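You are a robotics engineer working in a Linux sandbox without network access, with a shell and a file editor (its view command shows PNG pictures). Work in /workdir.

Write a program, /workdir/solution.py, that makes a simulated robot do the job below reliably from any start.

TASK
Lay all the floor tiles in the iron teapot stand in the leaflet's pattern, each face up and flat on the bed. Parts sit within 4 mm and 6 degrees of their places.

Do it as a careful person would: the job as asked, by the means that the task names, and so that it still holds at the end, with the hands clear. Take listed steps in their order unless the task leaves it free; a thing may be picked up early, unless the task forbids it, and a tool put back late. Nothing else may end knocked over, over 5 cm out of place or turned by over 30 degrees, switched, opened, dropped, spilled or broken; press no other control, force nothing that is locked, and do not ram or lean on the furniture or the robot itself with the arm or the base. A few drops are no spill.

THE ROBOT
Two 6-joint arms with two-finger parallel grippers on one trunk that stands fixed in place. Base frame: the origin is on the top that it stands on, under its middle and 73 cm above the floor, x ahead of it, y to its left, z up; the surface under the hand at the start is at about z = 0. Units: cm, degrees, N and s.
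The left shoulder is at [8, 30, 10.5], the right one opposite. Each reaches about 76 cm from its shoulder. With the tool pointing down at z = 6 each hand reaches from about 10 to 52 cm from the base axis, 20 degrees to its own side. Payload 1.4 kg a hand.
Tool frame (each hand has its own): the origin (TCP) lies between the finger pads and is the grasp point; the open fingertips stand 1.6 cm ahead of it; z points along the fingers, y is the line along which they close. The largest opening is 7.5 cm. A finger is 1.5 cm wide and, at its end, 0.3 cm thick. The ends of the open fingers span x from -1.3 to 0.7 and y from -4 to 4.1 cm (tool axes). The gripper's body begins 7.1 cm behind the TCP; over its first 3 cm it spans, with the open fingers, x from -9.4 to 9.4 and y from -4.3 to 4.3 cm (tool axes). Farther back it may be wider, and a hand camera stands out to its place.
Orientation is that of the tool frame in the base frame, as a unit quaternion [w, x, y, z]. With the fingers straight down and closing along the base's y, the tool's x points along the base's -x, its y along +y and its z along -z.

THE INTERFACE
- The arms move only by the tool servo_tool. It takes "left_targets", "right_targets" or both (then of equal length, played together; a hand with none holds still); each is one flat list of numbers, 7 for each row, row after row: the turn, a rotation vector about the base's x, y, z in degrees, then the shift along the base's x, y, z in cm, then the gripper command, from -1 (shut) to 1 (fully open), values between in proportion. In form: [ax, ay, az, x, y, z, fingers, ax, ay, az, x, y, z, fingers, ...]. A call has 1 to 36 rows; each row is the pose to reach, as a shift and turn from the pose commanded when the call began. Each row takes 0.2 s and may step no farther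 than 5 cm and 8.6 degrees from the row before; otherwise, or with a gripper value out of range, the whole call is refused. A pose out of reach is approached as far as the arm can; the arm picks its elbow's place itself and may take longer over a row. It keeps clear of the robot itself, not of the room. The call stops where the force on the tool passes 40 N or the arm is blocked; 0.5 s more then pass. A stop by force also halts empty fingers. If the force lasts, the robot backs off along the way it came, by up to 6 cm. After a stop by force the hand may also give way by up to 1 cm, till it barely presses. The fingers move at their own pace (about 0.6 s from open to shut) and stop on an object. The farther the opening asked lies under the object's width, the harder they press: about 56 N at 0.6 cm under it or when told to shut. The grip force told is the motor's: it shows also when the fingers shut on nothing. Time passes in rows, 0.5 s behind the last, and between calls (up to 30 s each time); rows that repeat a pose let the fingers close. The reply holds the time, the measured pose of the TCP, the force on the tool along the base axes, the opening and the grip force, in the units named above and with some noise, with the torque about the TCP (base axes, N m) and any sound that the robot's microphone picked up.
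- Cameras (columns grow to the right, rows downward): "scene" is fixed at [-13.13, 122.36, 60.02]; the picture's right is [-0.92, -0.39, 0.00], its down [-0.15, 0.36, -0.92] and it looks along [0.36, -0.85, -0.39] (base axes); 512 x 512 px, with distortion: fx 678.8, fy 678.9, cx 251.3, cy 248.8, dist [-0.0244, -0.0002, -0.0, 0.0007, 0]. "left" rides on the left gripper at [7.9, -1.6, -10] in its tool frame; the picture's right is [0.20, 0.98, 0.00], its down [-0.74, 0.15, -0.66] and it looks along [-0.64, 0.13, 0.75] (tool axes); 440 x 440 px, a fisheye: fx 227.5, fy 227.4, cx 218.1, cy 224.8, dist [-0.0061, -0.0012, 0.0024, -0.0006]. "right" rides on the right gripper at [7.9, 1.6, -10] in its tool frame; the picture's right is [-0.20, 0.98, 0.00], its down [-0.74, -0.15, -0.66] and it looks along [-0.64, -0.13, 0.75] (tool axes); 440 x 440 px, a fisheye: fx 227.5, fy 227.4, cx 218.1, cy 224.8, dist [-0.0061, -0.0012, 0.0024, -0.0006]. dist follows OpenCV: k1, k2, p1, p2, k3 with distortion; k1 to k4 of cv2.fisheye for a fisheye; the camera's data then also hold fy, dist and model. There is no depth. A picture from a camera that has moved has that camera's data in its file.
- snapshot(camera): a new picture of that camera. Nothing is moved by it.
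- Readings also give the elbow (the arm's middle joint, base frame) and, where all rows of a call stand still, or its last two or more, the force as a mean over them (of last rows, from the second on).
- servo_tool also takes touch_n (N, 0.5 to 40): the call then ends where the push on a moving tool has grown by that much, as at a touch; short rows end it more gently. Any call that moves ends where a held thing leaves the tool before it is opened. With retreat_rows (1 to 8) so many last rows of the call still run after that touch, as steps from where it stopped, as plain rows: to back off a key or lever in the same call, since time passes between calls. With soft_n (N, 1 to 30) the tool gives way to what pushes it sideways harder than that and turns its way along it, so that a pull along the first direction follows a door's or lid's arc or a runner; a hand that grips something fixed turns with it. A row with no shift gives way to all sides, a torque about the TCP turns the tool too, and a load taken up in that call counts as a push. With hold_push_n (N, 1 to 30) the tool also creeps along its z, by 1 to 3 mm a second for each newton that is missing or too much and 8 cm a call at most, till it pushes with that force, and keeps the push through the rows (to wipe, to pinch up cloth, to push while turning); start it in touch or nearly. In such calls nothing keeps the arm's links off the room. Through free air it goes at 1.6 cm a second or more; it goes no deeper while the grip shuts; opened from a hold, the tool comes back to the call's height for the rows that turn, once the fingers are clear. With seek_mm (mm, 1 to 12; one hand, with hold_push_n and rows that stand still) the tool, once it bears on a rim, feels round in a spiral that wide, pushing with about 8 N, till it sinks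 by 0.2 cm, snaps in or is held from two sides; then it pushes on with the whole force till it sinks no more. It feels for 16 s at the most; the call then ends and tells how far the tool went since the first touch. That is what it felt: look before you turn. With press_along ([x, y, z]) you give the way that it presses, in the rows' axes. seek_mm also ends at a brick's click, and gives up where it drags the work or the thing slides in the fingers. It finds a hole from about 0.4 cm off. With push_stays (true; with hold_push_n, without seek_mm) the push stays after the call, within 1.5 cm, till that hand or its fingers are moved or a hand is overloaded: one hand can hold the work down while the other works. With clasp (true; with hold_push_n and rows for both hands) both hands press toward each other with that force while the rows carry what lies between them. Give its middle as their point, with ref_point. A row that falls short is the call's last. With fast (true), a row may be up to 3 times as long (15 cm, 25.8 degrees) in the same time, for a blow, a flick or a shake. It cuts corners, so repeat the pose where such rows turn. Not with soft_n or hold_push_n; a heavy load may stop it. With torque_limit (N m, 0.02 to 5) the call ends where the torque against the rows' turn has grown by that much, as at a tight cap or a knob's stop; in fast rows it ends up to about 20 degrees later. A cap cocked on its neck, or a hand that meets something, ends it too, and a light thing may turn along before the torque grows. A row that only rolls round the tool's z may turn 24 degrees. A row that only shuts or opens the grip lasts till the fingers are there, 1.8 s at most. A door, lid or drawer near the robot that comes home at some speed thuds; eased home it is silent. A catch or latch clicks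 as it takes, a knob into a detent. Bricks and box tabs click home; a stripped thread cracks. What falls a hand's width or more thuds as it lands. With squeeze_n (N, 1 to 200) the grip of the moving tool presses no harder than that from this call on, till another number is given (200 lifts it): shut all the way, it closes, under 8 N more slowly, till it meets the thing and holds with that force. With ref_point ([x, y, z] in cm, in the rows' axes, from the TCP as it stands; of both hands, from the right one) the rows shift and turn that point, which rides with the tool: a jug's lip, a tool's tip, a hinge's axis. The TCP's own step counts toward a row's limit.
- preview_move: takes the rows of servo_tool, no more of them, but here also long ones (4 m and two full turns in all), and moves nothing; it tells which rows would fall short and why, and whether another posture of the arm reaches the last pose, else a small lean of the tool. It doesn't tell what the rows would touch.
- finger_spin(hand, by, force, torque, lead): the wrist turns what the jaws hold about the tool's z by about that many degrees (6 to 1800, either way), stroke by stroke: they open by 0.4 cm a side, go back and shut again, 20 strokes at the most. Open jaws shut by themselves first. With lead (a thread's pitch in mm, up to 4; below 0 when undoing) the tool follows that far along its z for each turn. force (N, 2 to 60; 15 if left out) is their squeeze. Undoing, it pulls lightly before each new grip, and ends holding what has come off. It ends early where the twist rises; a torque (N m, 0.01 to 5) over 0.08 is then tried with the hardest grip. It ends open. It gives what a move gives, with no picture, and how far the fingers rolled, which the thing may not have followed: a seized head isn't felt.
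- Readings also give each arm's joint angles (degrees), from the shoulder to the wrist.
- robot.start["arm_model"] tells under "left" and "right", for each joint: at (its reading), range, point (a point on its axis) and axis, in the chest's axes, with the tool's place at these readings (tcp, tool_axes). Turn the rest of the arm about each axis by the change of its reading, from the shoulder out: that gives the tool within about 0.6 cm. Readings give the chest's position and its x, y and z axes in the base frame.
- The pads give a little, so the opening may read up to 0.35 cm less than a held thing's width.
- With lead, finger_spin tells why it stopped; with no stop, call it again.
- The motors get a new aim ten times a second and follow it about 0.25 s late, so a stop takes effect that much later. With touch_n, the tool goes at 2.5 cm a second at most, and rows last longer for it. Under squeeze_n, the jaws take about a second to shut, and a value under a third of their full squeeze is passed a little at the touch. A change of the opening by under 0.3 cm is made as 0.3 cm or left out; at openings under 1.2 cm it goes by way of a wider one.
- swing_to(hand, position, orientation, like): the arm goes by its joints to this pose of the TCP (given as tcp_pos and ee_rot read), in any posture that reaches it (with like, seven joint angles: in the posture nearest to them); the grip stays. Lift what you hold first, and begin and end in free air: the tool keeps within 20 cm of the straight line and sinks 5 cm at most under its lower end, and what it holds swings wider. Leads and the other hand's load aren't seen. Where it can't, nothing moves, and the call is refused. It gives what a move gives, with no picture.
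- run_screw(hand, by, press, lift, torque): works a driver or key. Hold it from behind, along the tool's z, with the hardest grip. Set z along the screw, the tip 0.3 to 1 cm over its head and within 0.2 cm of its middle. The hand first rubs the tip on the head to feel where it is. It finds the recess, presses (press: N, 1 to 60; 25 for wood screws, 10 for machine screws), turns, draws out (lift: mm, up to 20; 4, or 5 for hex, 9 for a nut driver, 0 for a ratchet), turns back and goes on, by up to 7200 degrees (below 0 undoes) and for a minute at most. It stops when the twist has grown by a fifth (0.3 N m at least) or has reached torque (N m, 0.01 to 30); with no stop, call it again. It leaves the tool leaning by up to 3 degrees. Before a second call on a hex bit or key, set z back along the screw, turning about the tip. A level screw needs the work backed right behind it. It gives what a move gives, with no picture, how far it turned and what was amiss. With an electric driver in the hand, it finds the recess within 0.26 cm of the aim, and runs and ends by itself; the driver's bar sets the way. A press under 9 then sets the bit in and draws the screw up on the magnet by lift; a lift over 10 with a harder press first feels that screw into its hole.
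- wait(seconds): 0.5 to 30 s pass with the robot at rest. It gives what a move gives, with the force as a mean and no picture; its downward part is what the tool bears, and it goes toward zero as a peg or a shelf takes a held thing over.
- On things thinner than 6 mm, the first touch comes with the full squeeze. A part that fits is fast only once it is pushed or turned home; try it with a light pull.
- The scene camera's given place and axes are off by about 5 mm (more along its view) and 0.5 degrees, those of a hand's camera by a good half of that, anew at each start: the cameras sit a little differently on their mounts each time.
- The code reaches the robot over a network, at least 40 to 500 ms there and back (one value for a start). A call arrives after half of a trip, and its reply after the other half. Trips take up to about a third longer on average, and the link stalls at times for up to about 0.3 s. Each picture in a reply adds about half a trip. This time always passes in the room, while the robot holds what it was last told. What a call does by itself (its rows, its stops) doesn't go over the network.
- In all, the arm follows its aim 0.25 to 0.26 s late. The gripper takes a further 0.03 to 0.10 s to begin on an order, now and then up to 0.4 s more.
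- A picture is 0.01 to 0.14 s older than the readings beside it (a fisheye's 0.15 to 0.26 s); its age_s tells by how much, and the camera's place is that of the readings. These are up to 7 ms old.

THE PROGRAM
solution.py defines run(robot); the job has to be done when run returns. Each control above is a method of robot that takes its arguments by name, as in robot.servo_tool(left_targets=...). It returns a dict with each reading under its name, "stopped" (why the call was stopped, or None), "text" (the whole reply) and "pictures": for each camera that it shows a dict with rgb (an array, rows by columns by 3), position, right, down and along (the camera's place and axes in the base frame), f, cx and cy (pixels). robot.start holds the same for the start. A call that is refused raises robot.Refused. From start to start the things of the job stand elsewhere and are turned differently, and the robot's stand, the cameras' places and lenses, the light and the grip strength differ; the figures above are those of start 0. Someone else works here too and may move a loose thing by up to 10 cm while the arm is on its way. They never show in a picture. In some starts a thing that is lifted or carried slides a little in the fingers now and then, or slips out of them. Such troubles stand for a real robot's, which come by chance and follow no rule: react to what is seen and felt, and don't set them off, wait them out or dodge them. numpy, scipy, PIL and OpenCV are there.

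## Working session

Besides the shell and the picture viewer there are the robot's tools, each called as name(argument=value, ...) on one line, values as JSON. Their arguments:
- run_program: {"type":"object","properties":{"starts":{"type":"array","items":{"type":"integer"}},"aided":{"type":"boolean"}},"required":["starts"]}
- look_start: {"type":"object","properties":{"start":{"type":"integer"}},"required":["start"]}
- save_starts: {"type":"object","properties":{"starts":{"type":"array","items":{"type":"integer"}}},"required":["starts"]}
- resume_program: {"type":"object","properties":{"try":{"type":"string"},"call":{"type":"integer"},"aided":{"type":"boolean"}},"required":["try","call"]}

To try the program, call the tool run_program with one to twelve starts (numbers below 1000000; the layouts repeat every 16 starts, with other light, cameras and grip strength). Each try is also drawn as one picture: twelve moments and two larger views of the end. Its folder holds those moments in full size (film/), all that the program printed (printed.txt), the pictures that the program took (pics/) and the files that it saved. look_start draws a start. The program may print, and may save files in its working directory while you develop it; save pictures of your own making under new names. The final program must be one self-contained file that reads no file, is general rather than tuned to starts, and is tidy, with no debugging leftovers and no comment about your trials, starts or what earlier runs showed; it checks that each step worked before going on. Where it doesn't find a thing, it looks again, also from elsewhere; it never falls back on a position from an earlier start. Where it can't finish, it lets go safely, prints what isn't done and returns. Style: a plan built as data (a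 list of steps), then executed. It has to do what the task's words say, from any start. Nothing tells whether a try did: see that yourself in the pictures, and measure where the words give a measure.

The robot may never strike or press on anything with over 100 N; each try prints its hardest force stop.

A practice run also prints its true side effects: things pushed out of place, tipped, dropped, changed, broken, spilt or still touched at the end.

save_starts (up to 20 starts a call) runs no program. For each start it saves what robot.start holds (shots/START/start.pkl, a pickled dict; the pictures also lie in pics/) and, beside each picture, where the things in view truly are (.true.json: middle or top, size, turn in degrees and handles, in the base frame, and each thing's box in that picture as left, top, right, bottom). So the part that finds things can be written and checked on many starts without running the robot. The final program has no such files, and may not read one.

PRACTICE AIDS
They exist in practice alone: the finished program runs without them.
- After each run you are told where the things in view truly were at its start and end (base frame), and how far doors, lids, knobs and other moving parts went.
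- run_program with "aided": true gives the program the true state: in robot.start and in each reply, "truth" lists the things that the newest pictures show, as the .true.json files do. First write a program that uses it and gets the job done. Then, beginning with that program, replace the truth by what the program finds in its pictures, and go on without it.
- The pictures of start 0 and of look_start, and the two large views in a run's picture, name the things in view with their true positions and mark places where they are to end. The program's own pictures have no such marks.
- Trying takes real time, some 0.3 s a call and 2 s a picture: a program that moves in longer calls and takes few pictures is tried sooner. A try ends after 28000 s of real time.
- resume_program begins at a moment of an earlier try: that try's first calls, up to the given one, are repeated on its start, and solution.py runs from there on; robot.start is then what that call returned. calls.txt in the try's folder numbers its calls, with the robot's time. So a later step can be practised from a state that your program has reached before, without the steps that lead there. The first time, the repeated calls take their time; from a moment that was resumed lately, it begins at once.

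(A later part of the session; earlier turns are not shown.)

```bash
cd /workdir && cat src/50_world.py
```

```text
# ------------------------------------------------------------------------------------ the world

def doubts(across, up, tilt, yaw):
    """Standard deviations of a pose, given in cm and degrees."""
    return np.array([across, across, up, tilt * DEG, tilt * DEG, yaw * DEG])


# An arm's errors: camera mount, base, and each joint's offset, sag, backlash and passing wobble.
WOBBLE = np.array([0.07, 0.06, 0.06, 0.1, 0.1, 0.15]) * DEG
ARM_USUAL = np.r_[np.zeros(18), 0, 0.4, 0.1, 1.0, 0.5, 0, 0.1, 0.05, 0.03, 0.06, 0.09, 0.19,
                  np.zeros(6)] * DEG
ARM_DOUBT = np.r_[doubts(0.35, 0.6, 0.4, 0.4), doubts(0.15, 0.4, 0.7, 0.1),
                  np.array([1, 1, 1.2, 2.5, 2.5, 4]) * DEG, np.full(6, 0.5 * DEG), np.full(6, 0.04 * DEG), WOBBLE]
MODEL_DOUBT = doubts(0.01, 0.02, 0.15, 0.05)
LYING, SET_DOWN, ASKEW = doubts(5.0, 0.005, 0.02, 40), doubts(0.15, 0.01, 0.05, 2), doubts(0.1, 0.1, 2, 1.5)
# How far a thing may have moved since it was last seen, and how much better it has to fit for that.
MOVES = [(0.0, 0.0), (0.15, 0.06), (0.4, 0.12), (0.9, 0.2)]
IN_FINGERS = np.array([1, 0.1, 1, 0.15, 0.4, 0.1])
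CLOSE_UP = 28  # a picture from as near as this overrules what was known


@dataclass(eq=False)
class Thing:
    """A tile or the stand. Its pose is kept relative to what bears it: table, stand or arm."""
    kind: Kind
    part: np.ndarray
    bearer: object = None
    anchor: np.ndarray = None
    trust: int = 0
    seen_in: View = None
    support: float = 0.0
    nearest: float = np.inf
    back: int = 0  # which way along its y the back of a tile on its edge faces
    failures: Counter = field(default_factory=Counter)  # of each grip and arm, where it lies now


class World:
    """What is known of the things and of the arms' errors, kept in one Kalman filter."""

    def __init__(self, robot, arms):
        self.robot, self.arms = robot, arms
        self.lenses = {arm: Lens(robot.start["pictures"][arm.name]) for arm in arms}
        self.parts = {arm: np.arange(36) + 36 * n for n, arm in enumerate(arms)}
        self.last_joints = {arm: arm.joints for arm in arms}
        self.start_afresh()

    def start_afresh(self):
        self.state, self.spread = np.tile(ARM_USUAL, 2), np.diag(np.tile(ARM_DOUBT, 2) ** 2)
        self.things, self.leaflet, self.belief, self.counted = [], None, 1.0, False
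        self.lost_at = {}  # where a tile of each missing kind was last known to be

    @property
    def stand(self):
        stands = [thing for thing in self.things if thing.kind is STAND]
        return max(stands, key=lambda thing: thing.trust, default=None)

    @property
    def tiles(self):
        return [thing for thing in self.things if thing.kind is not STAND]

    @property
    def laid(self):
        return [tile for tile in self.tiles if isinstance(tile.bearer, Thing)]

    @property
    def fallen(self):
        """The loose tiles that don't lie face up on the table, the highest first."""
        tiles = sorted(self.loose(), key=lambda tile: -self.pose(tile)[2, 3])
        return [tile for tile in tiles
                if tile.kind not in TILES or not tile.kind.lies_flat(self.pose(tile), 0)]

    def held(self, arm):
        return next((tile for tile in self.tiles if tile.bearer is arm), None)

    def loose(self, kind=None):
        return [tile for tile in self.tiles
                if not tile.bearer and tile.trust > 1 and kind in (None, tile.kind)]

    def missing(self):
        return NEEDED - Counter(tile.kind.proper for tile in self.tiles if tile.trust > 1)

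    def is_doubtful(self, tile):
        surplus = sum(other.kind is tile.kind for other in self.tiles) > NEEDED[tile.kind]
        return tile in self.things and (tile.trust < 3 or (surplus and not tile.bearer))

    def goal(self, tile, place):
        """The pose of a tile at a place in the stand."""
        return tile.kind.turned_like(self.pose(self.stand) @ place, self.pose(tile))

    def tile_in(self, slot):
        return next((tile for tile in self.laid if tile.kind is slot.kind
                     and apart(self.pose(tile), self.goal(tile, slot.pose)) < 1.8), None)

    def lies_right(self, slot, distance, degrees):
        tile = self.tile_in(slot)
        return tile and is_near(self.pose(tile), self.goal(tile, slot.pose), distance, degrees)

    def links(self, arm, q, drive=0.0, change=0.0):
        """The true frames of an arm's links when its motors read q."""
        _, base, offset, sag, backlash, wobble = (self.state + change)[self.parts[arm]].reshape(6, 6)
        true = q + offset + sag * loads(q) - backlash * drive + wobble
        return shift(arm.base) @ twist(base) @ shift(-arm.base) @ arm.links(true)

    def hand(self, arm, q=None, drive=0.0, change=0.0):
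        """The true pose of a hand: as it stands, or at the joint angles q."""
        if q is None:
            q, drive = arm.joints, arm.drive()
        return self.links(arm, q, drive, change)[-1]

    def mount(self, arm, change=0.0):
        return arm.mount @ twist((self.state + change)[self.parts[arm][:6]])

    def camera(self, view, change=0.0):
        return self.hand(view.arm, view.joints, view.drive, change) @ self.mount(view.arm, change)

    def pose(self, thing, change=0.0):
        local = thing.anchor @ twist((self.state + change)[thing.part])
        if isinstance(thing.bearer, Arm):
            return self.hand(thing.bearer, change=change) @ local
        return self.pose(thing.bearer, change) @ local if thing.bearer else local

    def put(self, thing, frame, doubt, bearer=None):
        """Starts afresh with a thing's pose."""
        self.state[thing.part] = self.spread[thing.part] = self.spread[:, thing.part] = 0
        thing.bearer, thing.anchor = bearer, ORIGIN
        thing.anchor = inv(self.pose(thing)) @ frame
        self.loosen(thing, doubt)

    def unlay(self, tile):
        """Counts a tile in the stand as loose again."""
        self.put(tile, self.pose(tile), SET_DOWN)

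    def loosen(self, thing, doubt):
        self.spread[thing.part, thing.part] += doubt ** 2

    def stir(self):
        """Allows for the stand and the laid tiles having been touched."""
        self.loosen(self.stand, doubts(0.02, 0, 0, 0.07))
        for tile in self.laid:
            self.loosen(tile, doubts(0.06, 0, 0, 3 / tile.kind.radius))

    def forget(self, thing):
        self.things = [other for other in self.things if other is not thing]
        if self.counted and thing.kind.proper in self.missing():
            self.lost_at.setdefault(thing.kind.proper, np.r_[self.pose(thing)[:2, 3], THICK])

    def new_thing(self, kind):
        taken = {thing.part[0] for thing in self.things}
        first = next(n for n in range(72, len(self.state) + 6, 6) if n not in taken)
        if first == len(self.state):
            self.state, self.spread = np.pad(self.state, (0, 6)), np.pad(self.spread, (0, 6))
        return Thing(kind, first + np.arange(6))

    def rates(self, predict, parts, frame):
        """How a predicted pose, seen from the frame, changes with the filter's numbers."""
        index, rates = np.unique(np.concatenate(parts)), np.zeros((6, len(self.state)))

        def moved(part):
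            return untwist(inv(frame) @ predict(np.bincount(index, part, len(self.state))))
        rates[:, index] = slope(moved, len(index))
        return rates

    def spread_of(self, rates):
        return rates @ self.spread @ rates.T + np.diag(MODEL_DOUBT ** 2)

    def weigh(self, seen, predicted, spread):
        """The step that a sighting asks for and the certainty that it adds; None if it can't be."""
        miss = untwist(inv(seen.pose) @ predicted)
        curvature, pull = self.belief * seen.curvature, self.belief * seen.pull
        gain = inv(np.eye(6) + curvature @ spread)
        step = gain @ (pull - curvature @ miss)
        left = miss + spread @ step
        surprise = step @ spread @ step + left @ curvature @ left - 2 * pull @ left
        return (step, gain @ curvature) if surprise < 30 else None

    def update(self, rates, step, certainty):
        reach = self.spread @ rates.T
        self.state += reach @ step
        self.spread -= reach @ certainty @ reach.T
        self.spread = (self.spread + self.spread.T) / 2

    def blockers(self, view, thing, place=None):
        """The solids that may hide part of a thing, posed before the camera."""
        found, place = [], self.pose(thing) if place is None else place
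        for other in self.things:
            frame = self.pose(other)
            if other is not thing and (other.bearer is view.arm or apart(frame, place)
                                       < thing.kind.radius + other.kind.radius + 4):
                solids = RIM_SOLIDS if other.kind is STAND else [other.kind.solid]
                margin = 0.2 if other.bearer is view.arm else -0.02
                found += [(inv(view.camera) @ frame, solid, margin) for solid in solids]
        return found

    def sight(self, view, thing, start=None):
        """Tries to make out a thing in a picture, where it is thought to be or at start."""
        def predict(change):
            return inv(self.camera(view, change)) @ self.pose(thing, change)
        kind, blockers, predicted = thing.kind, self.blockers(view, thing), predict(0.0)
        parts = [self.parts[view.arm], thing.part, getattr(thing.bearer, "part", thing.part)]
        rates = self.rates(predict, parts, predicted if start is None else start)
        spread, distance, found = self.spread_of(rates), norm(predicted[:3, 3]), []
        if start is not None:
            guess = view.narrowed(kind.edges, start, spread + np.diag(LYING ** 2))
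            guess, moves = guess + np.diag(doubts(0.04 * kind.outline.max(), 0, 0, 2) ** 2), MOVES[:1]
        elif thing.bearer or view.doubt(kind.edges, predicted, spread) < max(5, 150 / distance):
            guess, moves = spread, MOVES if self.counted and distance < CLOSE_UP else MOVES[:1]
            if kind is STAND and self.laid:  # the tiles' edges could be taken for the rim's
                moves = moves[:1]
        else:
            return False
        play = IN_FINGERS if thing.bearer is view.arm else doubts(1, 0, 0, 45 / kind.radius)
        for move, handicap in moves:
            more = rates[:, thing.part] * (move * play) ** 2 @ rates[:, thing.part].T
            seen = view.fit(kind.edges, predicted if start is None else start, guess + more, blockers,
                            kind.inset, faintest=1 if thing.bearer or kind is STAND else 4)
            lesson = seen and self.weigh(seen, predicted, spread + more)
            if lesson:
                found.append((seen.support - handicap, move, seen, lesson))
                if seen.support > 0.9:
                    break
        if not found:
            return False
        _, move, seen, lesson = max(found, key=itemgetter(0))
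        if move:
            needed = 0.85
        elif start is not None:
            needed = 0.72 if thing.trust else 0.8
        else:
            needed = self.support_needed(view, thing, seen)
        if seen.support < needed or not self.looks_like(view, thing, seen, blockers):
            return False
        self.loosen(thing, move * play)
        self.update(rates, *lesson)
        thing.seen_in, thing.trust, view.camera = view, thing.trust + 1, self.camera(view)
        thing.support, thing.nearest = seen.support, min(thing.nearest, distance)
        return True

    def support_needed(self, view, thing, seen):
        """The share of a thing's edges that has to show where they were expected."""
        if thing.kind is STAND or thing in self.laid + self.fallen:
            return min(0.6 + 0.04 * seen.doubt, 0.72)
        in_shade = apart(self.mount(view.arm) @ seen.pose, ORIGIN) < 1.5 and view.opening < 5.3
        return 0.45 if thing.bearer else 0.56 + 0.02 * thing.kind.radius if in_shade else 0.85

    def looks_like(self, view, thing, seen, blockers):
        """Whether what lies within the fitted edges has the thing's colour."""
        kind, top = thing.kind, apply(seen.pose, thing.kind.top)
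        pixels = view.lens.project(top[view.shows(top, blockers)])
        ends = apply(seen.pose, np.array([-X, X]) * (kind.outline.max() - 0.3) + THICK * Z)
        pale = view.shows(ends, blockers) & (sample(view.tone, view.lens.project(ends))[:, 1] < 0.1)
        if not pixels.size or (kind in BORDERS and isinstance(thing.bearer, Thing) and pale.any()):
            return False
        unclear = norm(seen.pose[:3, 3]) < 17 or np.median(sample(view.rgb, pixels).max(1)) > 248
        if kind is STAND or (thing.trust and unclear):  # in the hand's shade, or overexposed
            return True
        tone = sample(view.tone, pixels).mean(0)
        misses = {other: norm((tone - other.tone) * [1, 1.3, 3]) for other in (kind, STAND, *TILES)}
        if not thing.trust:
            right = view.coloured(kind) if self.counted else np.uint8(view.colours == kind.colour)
            if sample(right, pixels).mean() < 0.65:
                return False
        return misses[kind] < min(misses.values()) + 0.12

    def picture(self, arm):
        return View(arm, self.lenses[arm], self.robot.snapshot(camera=arm.name)["pictures"][arm.name]["rgb"])

    def look(self, arm):
        view = self.picture(arm)
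        self.study(view)
        return view

    def learn(self, views):
        """Learns the arms' errors and the things' places from the first pictures."""
        self.start_afresh()
        for view in views[1::3]:
            self.find_fingers(view)
        self.belief = 0.05
        for arm in self.arms:
            self.calibrate([view for view in views if view.arm is arm])
        for view in views:
            self.study(view)
        if not self.stand:
            raise Trouble("the stand isn't to be seen")
        self.find_leaflet(views)
        self.belief, self.things = 1.0, [self.stand]
        for view in views:
            self.study(view)

    def calibrate(self, views):
        """Studies an arm's pictures in several orders, as a false find at the outset misleads."""
        before, outcomes = (self.state, self.spread), []
        for first in (2, 3, 5, 9):
            self.state, self.spread, self.things = *map(np.copy, before), []
            for view in views[first:] + views[:first] + views[first:first + 1]:
                self.study(view)
            sightings = sum(thing.trust for thing in self.things if thing.trust > 2)
            outcomes.append((sightings, self.state, self.spread))
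        _, self.state, self.spread = max(outcomes, key=itemgetter(0))
        self.things = []

    def study(self, view):
        """Updates the known things from a picture, adds new ones and forgets those that are gone."""
        arm, wobble = view.arm, self.parts[view.arm][-6:]
        kept = 0.9 * np.exp(-norm(view.joints - self.last_joints[arm]) / (25 * DEG))
        self.last_joints[arm] = view.joints
        self.state[wobble] *= kept
        self.spread[wobble] *= kept
        self.spread[:, wobble] *= kept
        self.spread[wobble, wobble] += (1 - kept ** 2) * WOBBLE ** 2
        view.place(self.camera(view), self.mount(arm), self.leaflet)
        for thing in sorted(self.things, key=lambda thing: (
                thing.bearer is not arm, thing.kind is not STAND, apart(self.pose(thing), view.camera))):
            if self.top_colours(view, thing).size > 0.15 * len(thing.kind.top):
                self.sight(view, thing)
        self.discover(view)
        for thing in self.things:
            if thing.seen_in is not view and not thing.bearer:
                colours, whole = self.top_colours(view, thing), len(thing.kind.top)
                if thing.kind is not STAND and (colours == TABLE).sum() > 0.7 * whole:
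                    close = apart(self.pose(thing), view.camera) < CLOSE_UP
                    thing.trust = 0 if close else thing.trust - 1
                thing.trust -= thing.trust < 3 and len(colours) == whole
                if thing.trust <= 0:
                    self.forget(thing)

    def top_colours(self, view, thing):
        """The colours that a picture shows where a thing's top should be in sight."""
        top = apply(inv(view.camera) @ self.pose(thing), thing.kind.top)
        shown = view.shows(top)
        if shown.any():
            shown = view.shows(top, self.blockers(view, thing) if thing.kind is not STAND else ())
        return sample(view.colours, view.lens.project(top))[shown]

    def shows_tile(self, view, tile):
        """Whether a picture shows a tile's edges, or at least its colour, where it is thought to lie."""
        colours = self.top_colours(view, tile)
        if tile.kind not in TILES:
            return tile in self.things
        return tile.seen_in is view or (colours == tile.kind.colour).sum() > 0.95 * max(colours.size, 20)

    def unexplained(self, view, tiles):
        """The part of a picture that shows none of these tiles."""
        rest = view.clear.copy()
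        for tile, z in product(tiles, np.linspace(-THICK, 0, 4)):
            border = view.pixels(apply(self.pose(tile), tile.kind.border + z * Z))
            cv2.fillPoly(rest, [np.rint(border).astype(np.int32)], 0)
        return cv2.erode(rest, np.ones((3, 3)))

    def discover(self, view):
        """Looks for a thing on the table in each patch of colour that no known thing explains."""
        for kind in (STAND, *TILES):
            if not self.wants(view, kind):
                continue
            rest = self.unexplained(view, [tile for tile in self.tiles
                                           if tile.seen_in is view or tile.bearer is view.arm])
            for patch in view.patches(kind, rest, 0.1 if kind is STAND else 0.35):
                fringe = ndimage.maximum_filter(patch, 13) & ~patch & (view.clear > 0)
                if (view.colours[fringe] == TABLE).sum() > 0.2 * fringe.sum():
                    others = (view.colours != TABLE) * 1.3 - 1 if kind is STAND else -1
                    self.adopt(view, kind, view.match(kind, np.where(patch, 1, others) * rest))

    def shows_stand(self, view):
        return self.stand and (self.stand.seen_in is view or sum(tile.seen_in is view for tile in self.laid) > 1)

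    def wants(self, view, kind):
        """Whether a thing of this kind may be somewhere in a picture where none is known."""
        if kind is STAND:
            return not self.shows_stand(view)
        return not self.counted or kind in self.missing() or any(
            tile.kind is kind and not tile.bearer and tile.seen_in is not view
            and apart(self.pose(tile), view.camera) < 1.5 * CLOSE_UP
            and self.top_colours(view, tile).size for tile in self.tiles)

    def adopt(self, view, kind, frame):
        """Takes a find for a known thing that lies near it, or else for a new one."""
        start = inv(view.camera) @ frame
        rings = apply(start, np.array([kind.ring, kind.ring + kind.height * Z]))
        around = sample(view.colours, view.lens.project(rings))[:, view.shows(rings[0])]
        bare = (around == TABLE).any(0)
        if (bare.sum() < max(0.35 * len(kind.ring), 0.55 * len(bare))
                or self.on_handle(frame) or self.off_limits(frame, view)):
            return
        for thing in sorted(self.things, key=lambda thing: apart(self.pose(thing), frame)):
            if thing.kind is kind and thing.seen_in is not view and apart(self.pose(thing), frame) < 6:
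                if self.sight(view, thing, inv(view.camera) @ kind.turned_like(frame, self.pose(thing))):
                    return
        rivals = [other for other in self.things if not other.bearer
                  and gap(self.outline(other), placed(kind.outline, frame)) < -0.6]
        if any(other.seen_in is view or norm(start[:3, 3]) > max(other.nearest, CLOSE_UP)
               or (other.kind is STAND and other.trust > 2) for other in rivals if kind is not STAND):
            return
        if any(other.seen_in is view and other.kind is STAND for other in rivals):
            return
        thing = self.new_thing(kind)
        known = next((other for other in rivals if other.kind is kind), None)
        self.put(thing, kind.turned_like(frame, self.pose(known)) if known else frame, LYING)
        before, self.things = self.things, [other for other in self.things if other not in rivals]
        if not self.sight(view, thing, inv(view.camera) @ self.pose(thing)):
            self.things = before
        elif known:  # it has been moved, along with what it bears
            known.part, known.anchor, known.seen_in = thing.part, thing.anchor, view
            known.nearest = thing.nearest
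            self.things.append(known)
        else:
            self.things.append(thing)

    def on_handle(self, frame):
        if not self.stand or self.stand.trust < 2:
            return False
        point = (inv(self.pose(self.stand)) @ frame)[:2, 3]
        return abs(point[0]) > 12 and outside(faces(HANDLES), point) < 0

    def off_limits(self, frame, view):
        """Whether what shows at a place is part of the robot or the leaflet."""
        return (any(outside(faces(foot), frame[:2, 3]) < 0.8 for foot in FEET)
                or self.is_hidden(frame[:3, 3] + THICK * Z, view.camera))

    def is_hidden(self, point, camera):
        leaflet = [] if self.leaflet is None else [faces(apply(self.leaflet, LEAFLET))]
        return any(hides(solid, camera[:3, 3], point[None], 1.5)[0] for solid in (POLE_SOLID, *leaflet))

    def find_leaflet(self, views):
        """Finds the leaflet, behind the stand, by its white paper and its nine pictures."""
        spots = np.array(list(product(np.arange(-23, 24, 2.0), np.arange(-0.09, 0.88, 0.06))))
        paper = ((abs(spots[:, 0]) < 21) & (spots[:, 1] > 0)
                 & (abs(spots[:, None] - LEAFLET_PICTURES) > [5.5, 0.085]).any(2).all(1))
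        points = np.c_[spots[:, 0], 15.3 * spots[:, 1], 26.5 * spots[:, 1], np.ones(len(spots))]
        best = self.pose(self.stand)
        best = best @ level(0, 0, np.pi * (best[:2, 1] @ best[:2, 3] < 0)) @ shift(22 * Y)
        for view in views:
            view.camera = self.camera(view)
        views = sorted(views, key=lambda view: -view.shows(points @ (inv(view.camera) @ best)[:3].T).sum())
        for steps in np.array([[2.4, 2.2, 6 * DEG], [0.3, 0.4, 1 * DEG]]):
            frames = np.array([best @ level(*steps * n)
                               for n in product(range(-9, 10), range(-6, 7), range(-5, 6))])
            cloud, scores = points @ frames[:, :3].transpose(0, 2, 1), 0
            for view in views[:5]:
                white = blur(view.clear * (2.0 * (view.colours == LIGHT) - 1), steps[0] + 1)
                scores += sample(white, view.pixels(cloud)) @ (paper - paper.mean()) / len(paper)
            best = frames[scores.argmax()]
        self.leaflet = best if scores.max() > 0.2 else None

    def outline(self, thing):
        return placed(thing.kind.outline, self.pose(thing))

    def find_fingers(self, view):
        """Learns where the camera sits on the hand from the outline of the open fingers."""
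        view.clear = view.lens.clear
        predicted = inv(self.mount(view.arm))
        rates = self.rates(lambda change: inv(self.mount(view.arm, change)),
                           [self.parts[view.arm][:6]], predicted)
        seen = view.fit(FINGER_EDGES, predicted, self.spread_of(rates))
        lesson = seen and seen.support > 0.7 and self.weigh(seen, predicted, self.spread_of(rates))
        if lesson:
            self.update(rates, *lesson)
```

```bash
cd /workdir && cat src/10_geometry.py src/20_things.py; cat a63.py; cat ed.py
```

```text
"""Lays the fifteen floor tiles in the iron teapot stand, in the leaflet's pattern and order.

The hands first look over the table. Every picture is matched with models of the tiles and the
stand, and one Kalman filter keeps both their places and the errors of the arms. Tiles out of
reach are fetched. Each tile is then pinched by its upper edge, measured in the fingers, lowered
into its place and checked there. After any trouble the hands are freed, whatever has been moved
or has fallen is found and picked up again, and the step is repeated.

Lengths are in cm, angles in radians, poses are 4 x 4 matrices.
"""
from collections import Counter
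from dataclasses import dataclass, field, replace
from functools import cache
from itertools import islice, product
from operator import itemgetter

import cv2
import numpy as np
from numpy.linalg import inv, norm, solve
from scipy import ndimage
from scipy.optimize import minimize
from scipy.spatial import ConvexHull
from scipy.spatial.transform import Rotation

# ------------------------------------------------------------------------------------ geometry

DEG = np.pi / 180
X, Y, Z = np.eye(3)
ORIGIN = np.eye(4)


def pose(rotation, position):
    result = ORIGIN.copy()
    result[:3, :3], result[:3, 3] = rotation, position
    return result


def shift(vector):
    return pose(ORIGIN[:3, :3], vector)


def turn(vector):
    return pose(cv2.Rodrigues(np.array(vector, float))[0], 0)


def twist(six):
    """The pose made of a shift and a rotation vector."""
    return shift(six[:3]) @ turn(six[3:])


def untwist(frame):
    return np.concatenate([frame[:3, 3], Rotation.from_matrix(frame[:3, :3]).as_rotvec()])


def between(start, end, pace, swing):
    """Poses that lead from one pose to another, in even steps of at most this shift and turn."""
    step = untwist(inv(start) @ end)
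    count = int(max(norm(step[:3]) / pace, norm(step[3:]) / swing)) + 1
    return [start @ twist(step * (n + 1) / count) for n in range(count)]


def level(x, y, yaw, z=0.0):
    return shift([x, y, z]) @ turn(yaw * Z)


def flatten(frame):
    """x, y and yaw of a pose that is about level."""
    yaw = np.arctan2(frame[1, 0] - frame[0, 1], frame[0, 0] + frame[1, 1])
    return np.array([frame[0, 3], frame[1, 3], yaw])


def tilt_of(frame):
    return np.arccos(np.clip(frame[2, 2], -1, 1))


def apply(frame, points):
    return points @ frame[:3, :3].T + frame[:3, 3]


def unit(vectors):
    return vectors / (norm(vectors, axis=-1, keepdims=True) + 1e-12)


def wrap(angle, period=2 * np.pi):
    return (angle + period / 2) % period - period / 2


def bearing(vector):
    return np.arctan2(vector[1], vector[0])


def apart(a, b):
    """The distance between two poses as seen from above."""
    return norm(a[:2, 3] - b[:2, 3])


def is_near(a, b, distance, degrees):
    return apart(a, b) < distance and abs(flatten(inv(a) @ b)[2]) < degrees * DEG


def slope(function, size, step=1e-4):
    """The Jacobian of a function at zero."""
    base = function(np.zeros(size))
    return np.array([function(step * e) - base for e in np.eye(size)]).T / step


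def rectangle(length, width):
    return np.array([[-1, -1], [1, -1], [1, 1], [-1, 1]]) * [length / 2, width / 2]


def triangle(base):
    return np.array([[-2, -1], [2, -1], [0, 1]]) * base / 4


def raised(outline, *heights):
    return np.vstack([np.c_[outline, np.full(len(outline), z)] for z in heights])


def placed(outline, frame):
    """An outline as seen from above when it lies at the frame."""
    return apply(frame, raised(outline, 0))[:, :2]


def sides(outline):
    """The ends and the outward normal of each side of an outline."""
    for a, b in zip(outline, np.roll(outline, -1, 0)):
        yield a, b, np.cross(unit(np.r_[b - a, 0]), Z)


def faces(corners):
    """The planes that bound the convex solid with these corners."""
    return np.unique(ConvexHull(corners).equations.round(5), axis=0)


def outside(planes, points):
    """How far, at least, each point lies outside a convex solid."""
    return (points @ planes[:, :-1].T + planes[:, -1]).max(-1)


def gap(first, second):
    """How far, at least, two convex outlines are apart; below zero where they overlap."""
    def beyond(a, b):
        normals = unit(np.roll(a, -1, 0) - a) @ [[0, -1], [1, 0]]
        return ((b @ normals.T).min(0) - (a * normals).sum(1)).max()
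    return max(beyond(first, second), beyond(second, first))


def hides(planes, eye, points, margin):
    """Which of the points a convex solid, grown by the margin, hides from the eye."""
    rate = (points - eye) @ planes[:, :3].T + 1e-9
    when = (margin - planes[:, :3] @ eye - planes[:, 3]) / rate
    enters = np.where(rate < 0, when, 0).max(1, initial=0)
    return enters < np.where(rate > 0, when, 1).min(1, initial=0.997)


# ------------------------------------------------------------------------------------ the things

THICK, BEVEL, BED, RIM = 1.2, 0.04, 1.42, 2.1
FLOORS = (0, THICK, BED, RIM, BED + THICK)  # the heights that things may rest at
STAND_OUTSIDE, STAND_INSIDE = rectangle(27.65, 13.25), rectangle(26.1, 11.7)
HANDLES, WITHIN_BORDERS = rectangle(32.9, 7.0), rectangle(21.7, 7.3)
TABLE, GREEN, WARM, LIGHT, DARK, BLUE, OTHER, BEIGE = range(8)  # what a pixel's colour looks like
BACK_TONE = (0.12, 0.22, 0.02)


class Edges:
    """Points along a thing's edges, with the normals of the two faces that meet there."""

    def __init__(self, lines):
        rows = [(a + at * unit(b - a), unit(b - a), first, second, weight, number)
                for number, (a, b, first, second, weight) in enumerate(lines)
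                for at in np.linspace(0.25, norm(b - a) - 0.25, int(6 + 1.5 * norm(b - a)))]
        self.points, self.along, self.first, self.second, self.weight, self.line = map(
            np.array, zip(*rows))
        self.column = np.unique(self.points[:, :2].round(3), axis=0, return_inverse=True)[1].ravel()


def wall_edges(outline, low, high, low_weight):
    for a, b, normal in sides(outline):
        yield np.r_[a, high], np.r_[b, high], Z, normal, 1.0
        yield np.r_[a, low], np.r_[b, low], normal, normal, low_weight


@dataclass(eq=False)
class Kind:
    """A kind of thing. Its tone is its brightness, warmth and greenness beside the table."""
    name: str
    outline: np.ndarray
    period: float
    colour: int
    tone: tuple
    height: float = THICK
    edges: Edges = None
    roof: tuple = (1, 1, 1)  # the share of its height at one end, in the middle and at the other end
    proper: "Kind" = None  # what an overturned tile is when it lies face up

    def __post_init__(self):
        outline, height = self.outline, self.height
        self.proper, self.radius = self.proper or self, norm(outline, axis=1).max()
        corners = self.roofed(raised(np.vstack([outline, outline * [0, 1]]), 0, height))
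        self.corners, self.solid = corners[ConvexHull(corners).vertices], faces(corners)
        edges = self.edges = self.edges or Edges(wall_edges(outline, 0.05, height - 0.03, 0.5))
        edges.points, ahead = self.roofed(edges.points), self.roofed(edges.points + 0.01 * edges.along)
        edges.along = unit(ahead - edges.points)
        self.inset = edges.points - 0.25 * edges.second if height == THICK else None
        self.border = edges.points[edges.weight == 1]
        self.ring = np.vstack([np.linspace([*a, 0], [*b, 0], int(norm(b - a)) + 3) + 1.5 * normal
                               for a, b, normal in sides(outline)])
        grid = np.mgrid[-1:1:12j, -1:1:12j].reshape(2, -1).T * outline.max(0)
        self.top = self.roofed(raised(grid[outside(faces(outline), grid) < -0.25], height))

    def roofed(self, points):
        share = np.interp(points[:, 0] / self.outline[:, 0].max(), [-1, 0, 1], self.roof)
        return np.c_[points[:, :2], share * points[:, 2]]

    def overturned(self):
        """The kinds that a tile makes when it lies on its face or stands on a side."""
        yield replace(self, name=f"{self.name} on its face", colour=BEIGE, tone=BACK_TONE, edges=None,
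                      outline=self.outline - BEVEL * np.sign(self.outline))
        length, width = np.ptp(self.outline, axis=0)
        ways = [(length, width, (1, 1, 1))]
        if len(self.outline) == 3:
            ways = [(length, width, (0, 1, 0)), (length / 2 ** 0.5, width / 2 ** 0.5, (2, 1, 0))]
        for foot, height, roof in ways:
            yield replace(self, name=f"{self.name} on its edge", outline=rectangle(foot, THICK),
                          period=2 * np.pi, height=height, edges=None, roof=roof)

    def lies_flat(self, frame, floor):
        return abs(apply(frame, raised(self.outline, 0))[:, 2] - floor).max() < 0.35

    def turned_like(self, frame, other):
        """Of the poses that look the same as the frame, the one nearest to the other."""
        yaw = flatten(inv(frame) @ other)[2]
        return frame @ level(0, 0, yaw - wrap(yaw, self.period))


STAND = Kind("stand", STAND_OUTSIDE, np.pi, GREEN, (-0.08, -0.02, 0.12), RIM,
             Edges([*wall_edges(STAND_OUTSIDE, 0.95, 2.06, 0.2),
                    *wall_edges(STAND_INSIDE[::-1], BED, 2.06, 0.2)]))
LONG = Kind("long border", rectangle(21.5, 2.1), np.pi, WARM, (-0.43, 0.49, -0.09))
SHORT = Kind("short border", rectangle(11.5, 2.1), np.pi, WARM, (0.17, 0.6, 0.12))
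SMALL = Kind("small triangle", triangle(4.9), 2 * np.pi, LIGHT, (0.39, 0.16, 0.02))
LARGE = Kind("large triangle", triangle(6.9), 2 * np.pi, DARK, (-0.68, 0.0, -0.04))
RED_FLOWER = Kind("red flower", rectangle(4.98, 4.98), np.pi / 2, WARM, (-0.12, 0.78, -0.06))
BLUE_FLOWER = Kind("blue flower", rectangle(4.98, 4.98), np.pi / 2, BLUE, (0.05, -0.25, 0.0))
BORDERS = (LONG, SHORT)
TILES = (*BORDERS, SMALL, RED_FLOWER, LARGE, BLUE_FLOWER)
RIM_PARTS = [np.array([a, b, d, c])
             for (a, b, _), (c, d, _) in zip(sides(STAND_OUTSIDE), sides(STAND_INSIDE))]
RIM_SOLIDS = [faces(raised(part, 0.95, 2.0)) for part in RIM_PARTS]
# The stand as seen from above: outlines with their heights.
RELIEF = [(STAND_OUTSIDE, BED), *((part, RIM) for part in RIM_PARTS),
          *((rectangle(2.7, 7.0) + [x, 0], RIM) for x in (-15.1, 15.1))]
STAND_SOLIDS = [faces(raised(outline, 0, top)) for outline, top in RELIEF]

# The leaflet leans back from its front edge, which is its x axis. The wall is behind its foot.
LEAFLET = np.array([[x, y, z] for x in (-21, 21) for y, z in [(0, 0), (15.3, 26.5), (19.3, 0)]])
LEAFLET_PICTURES = np.array(list(product((-13.2, 0, 13.3), (0.16, 0.44, 0.73))))

# Where the robot stands on the table, and the ends of the pole between its arms.
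FEET = [rectangle(10, 10), *(rectangle(7, 20) + [6, y] for y in (30, -30))]
POLE = np.array([(-1.2, 0, 10.5), (-15.9, 0, 54.5)])
POLE_SOLID = faces(np.vstack([end + raised(rectangle(4, 4), 0) for end in POLE]))

# Tiles are set this far outward of their places, to leave room for those that follow.
LEEWAY = {LONG: (0, 0.04), SHORT: (0.04, 0), SMALL: (0.11, 0.09), RED_FLOWER: (0.11, 0),
          LARGE: (0.07, 0.1), BLUE_FLOWER: (0, 0)}


@dataclass(eq=False)
class Slot:
    """A tile's place in the stand."""
    kind: Kind
    x: float
    y: float
    degrees: float

    def __post_init__(self):
        self.pose = level(self.x, self.y, self.degrees * DEG, BED)
        self.aim = shift([*np.sign([self.x, self.y]) * LEEWAY[self.kind], 0]) @ self.pose
        self.mouth = RIM if self.kind in BORDERS else BED + THICK  # the top of its surround

    def __str__(self):
        return f"{self.kind.name} at ({self.x}, {self.y})"


# The pattern as the leaflet shows it, in the order of its steps and in the stand's frame.
PATTERN = [
    Slot(LONG, 0, 4.7, 0), Slot(LONG, 0, -4.7, 0),
    Slot(SHORT, 11.9, 0, 90), Slot(SHORT, -11.9, 0, 90),
    Slot(SMALL, 9.885, 2.685, -45), Slot(SMALL, 9.885, -2.685, -135),
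    Slot(SMALL, -9.885, 2.685, 45), Slot(SMALL, -9.885, -2.685, 135),
    Slot(RED_FLOWER, 7.2, 0, 45), Slot(RED_FLOWER, -7.2, 0, 45),
    Slot(LARGE, 3.6, 1.82, 180), Slot(LARGE, 3.6, -1.82, 0),
    Slot(LARGE, -3.6, 1.82, 180), Slot(LARGE, -3.6, -1.82, 0),
    Slot(BLUE_FLOWER, 0, 0, 45),
]
NEEDED = Counter(slot.kind for slot in PATTERN)

from rp import *
run='046_start327'
def setup(g):
    k,w=undump(run,'w327.pkl'); w.things.pop()
    for t in w.things: t.trust=max(t.trust,5)
    w.loosen(w.things[-1],doubts(.3,0,0,1))
    V=[view(w,run,int(n)) for n in g.split(',')]
    for v in V: w.study(v); print([t.kind.name[:7] for t in w.things if t.seen_in is v])
    print(w.missing(),[desc(w,t) for t in w.things[-2:]]); return k,w,V
if __name__=='__main__':
  for g in sys.argv[1:]:
    k,w,V=setup(g)
    for way in (RED_FLOWER,*RED_FLOWER.overturned()):
        s=Seeker(w,w.new_thing(way),V); P=np.array([50,-38,1.2])
        if way is RED_FLOWER:
            for guess in s.guesses(P):
                sup,F,_=s.refine(*s.refine(*guess)[1:]); print('   guess',flatten(guess[0])/[1,1,DEG],'%.1f t%.0f'%(guess[0][2,3],tilt_of(guess[0])/DEG),'->',flatten(F)/[1,1,DEG],'%.1f t%.0f sup %.2f merit %.2f'%(F[2,3],tilt_of(F)/DEG,sup,s.merit(sup,F)))
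        m,F=s.best_pose(P)
        print(g[:3],way.name,'%.2f'%m,flatten(F)/[1,1,DEG],'z %.2f low %.2f tilt %.0f'%(F[2,3],apply(F,way.corners)[:,2].min(),tilt_of(F)/DEG),F[2,:3],flush=True)
def sub(f,*pairs):
    import glob
    f=glob.glob(f'/workdir/src/{f}*')[0] if isinstance(f,int) else f; s=open(f).read()
    for a,b in zip(pairs[::2],pairs[1::2]):
        assert s.count(a)==1,(f,s.count(a),a[:80]); s=s.replace(a,b)
    open(f,'w').write(s)
def cut(f,a,b,new):
    "replace from a up to (not including) b"
    import glob
    f=glob.glob(f'/workdir/src/{f}*')[0] if isinstance(f,int) else f; s=open(f).read(); assert s.count(a)==1,(f,s.count(a),a); i=s.index(a); j=s.index(b,i+1) if b else len(s)
    open(f,'w').write(s[:i]+new+s[j:])
```

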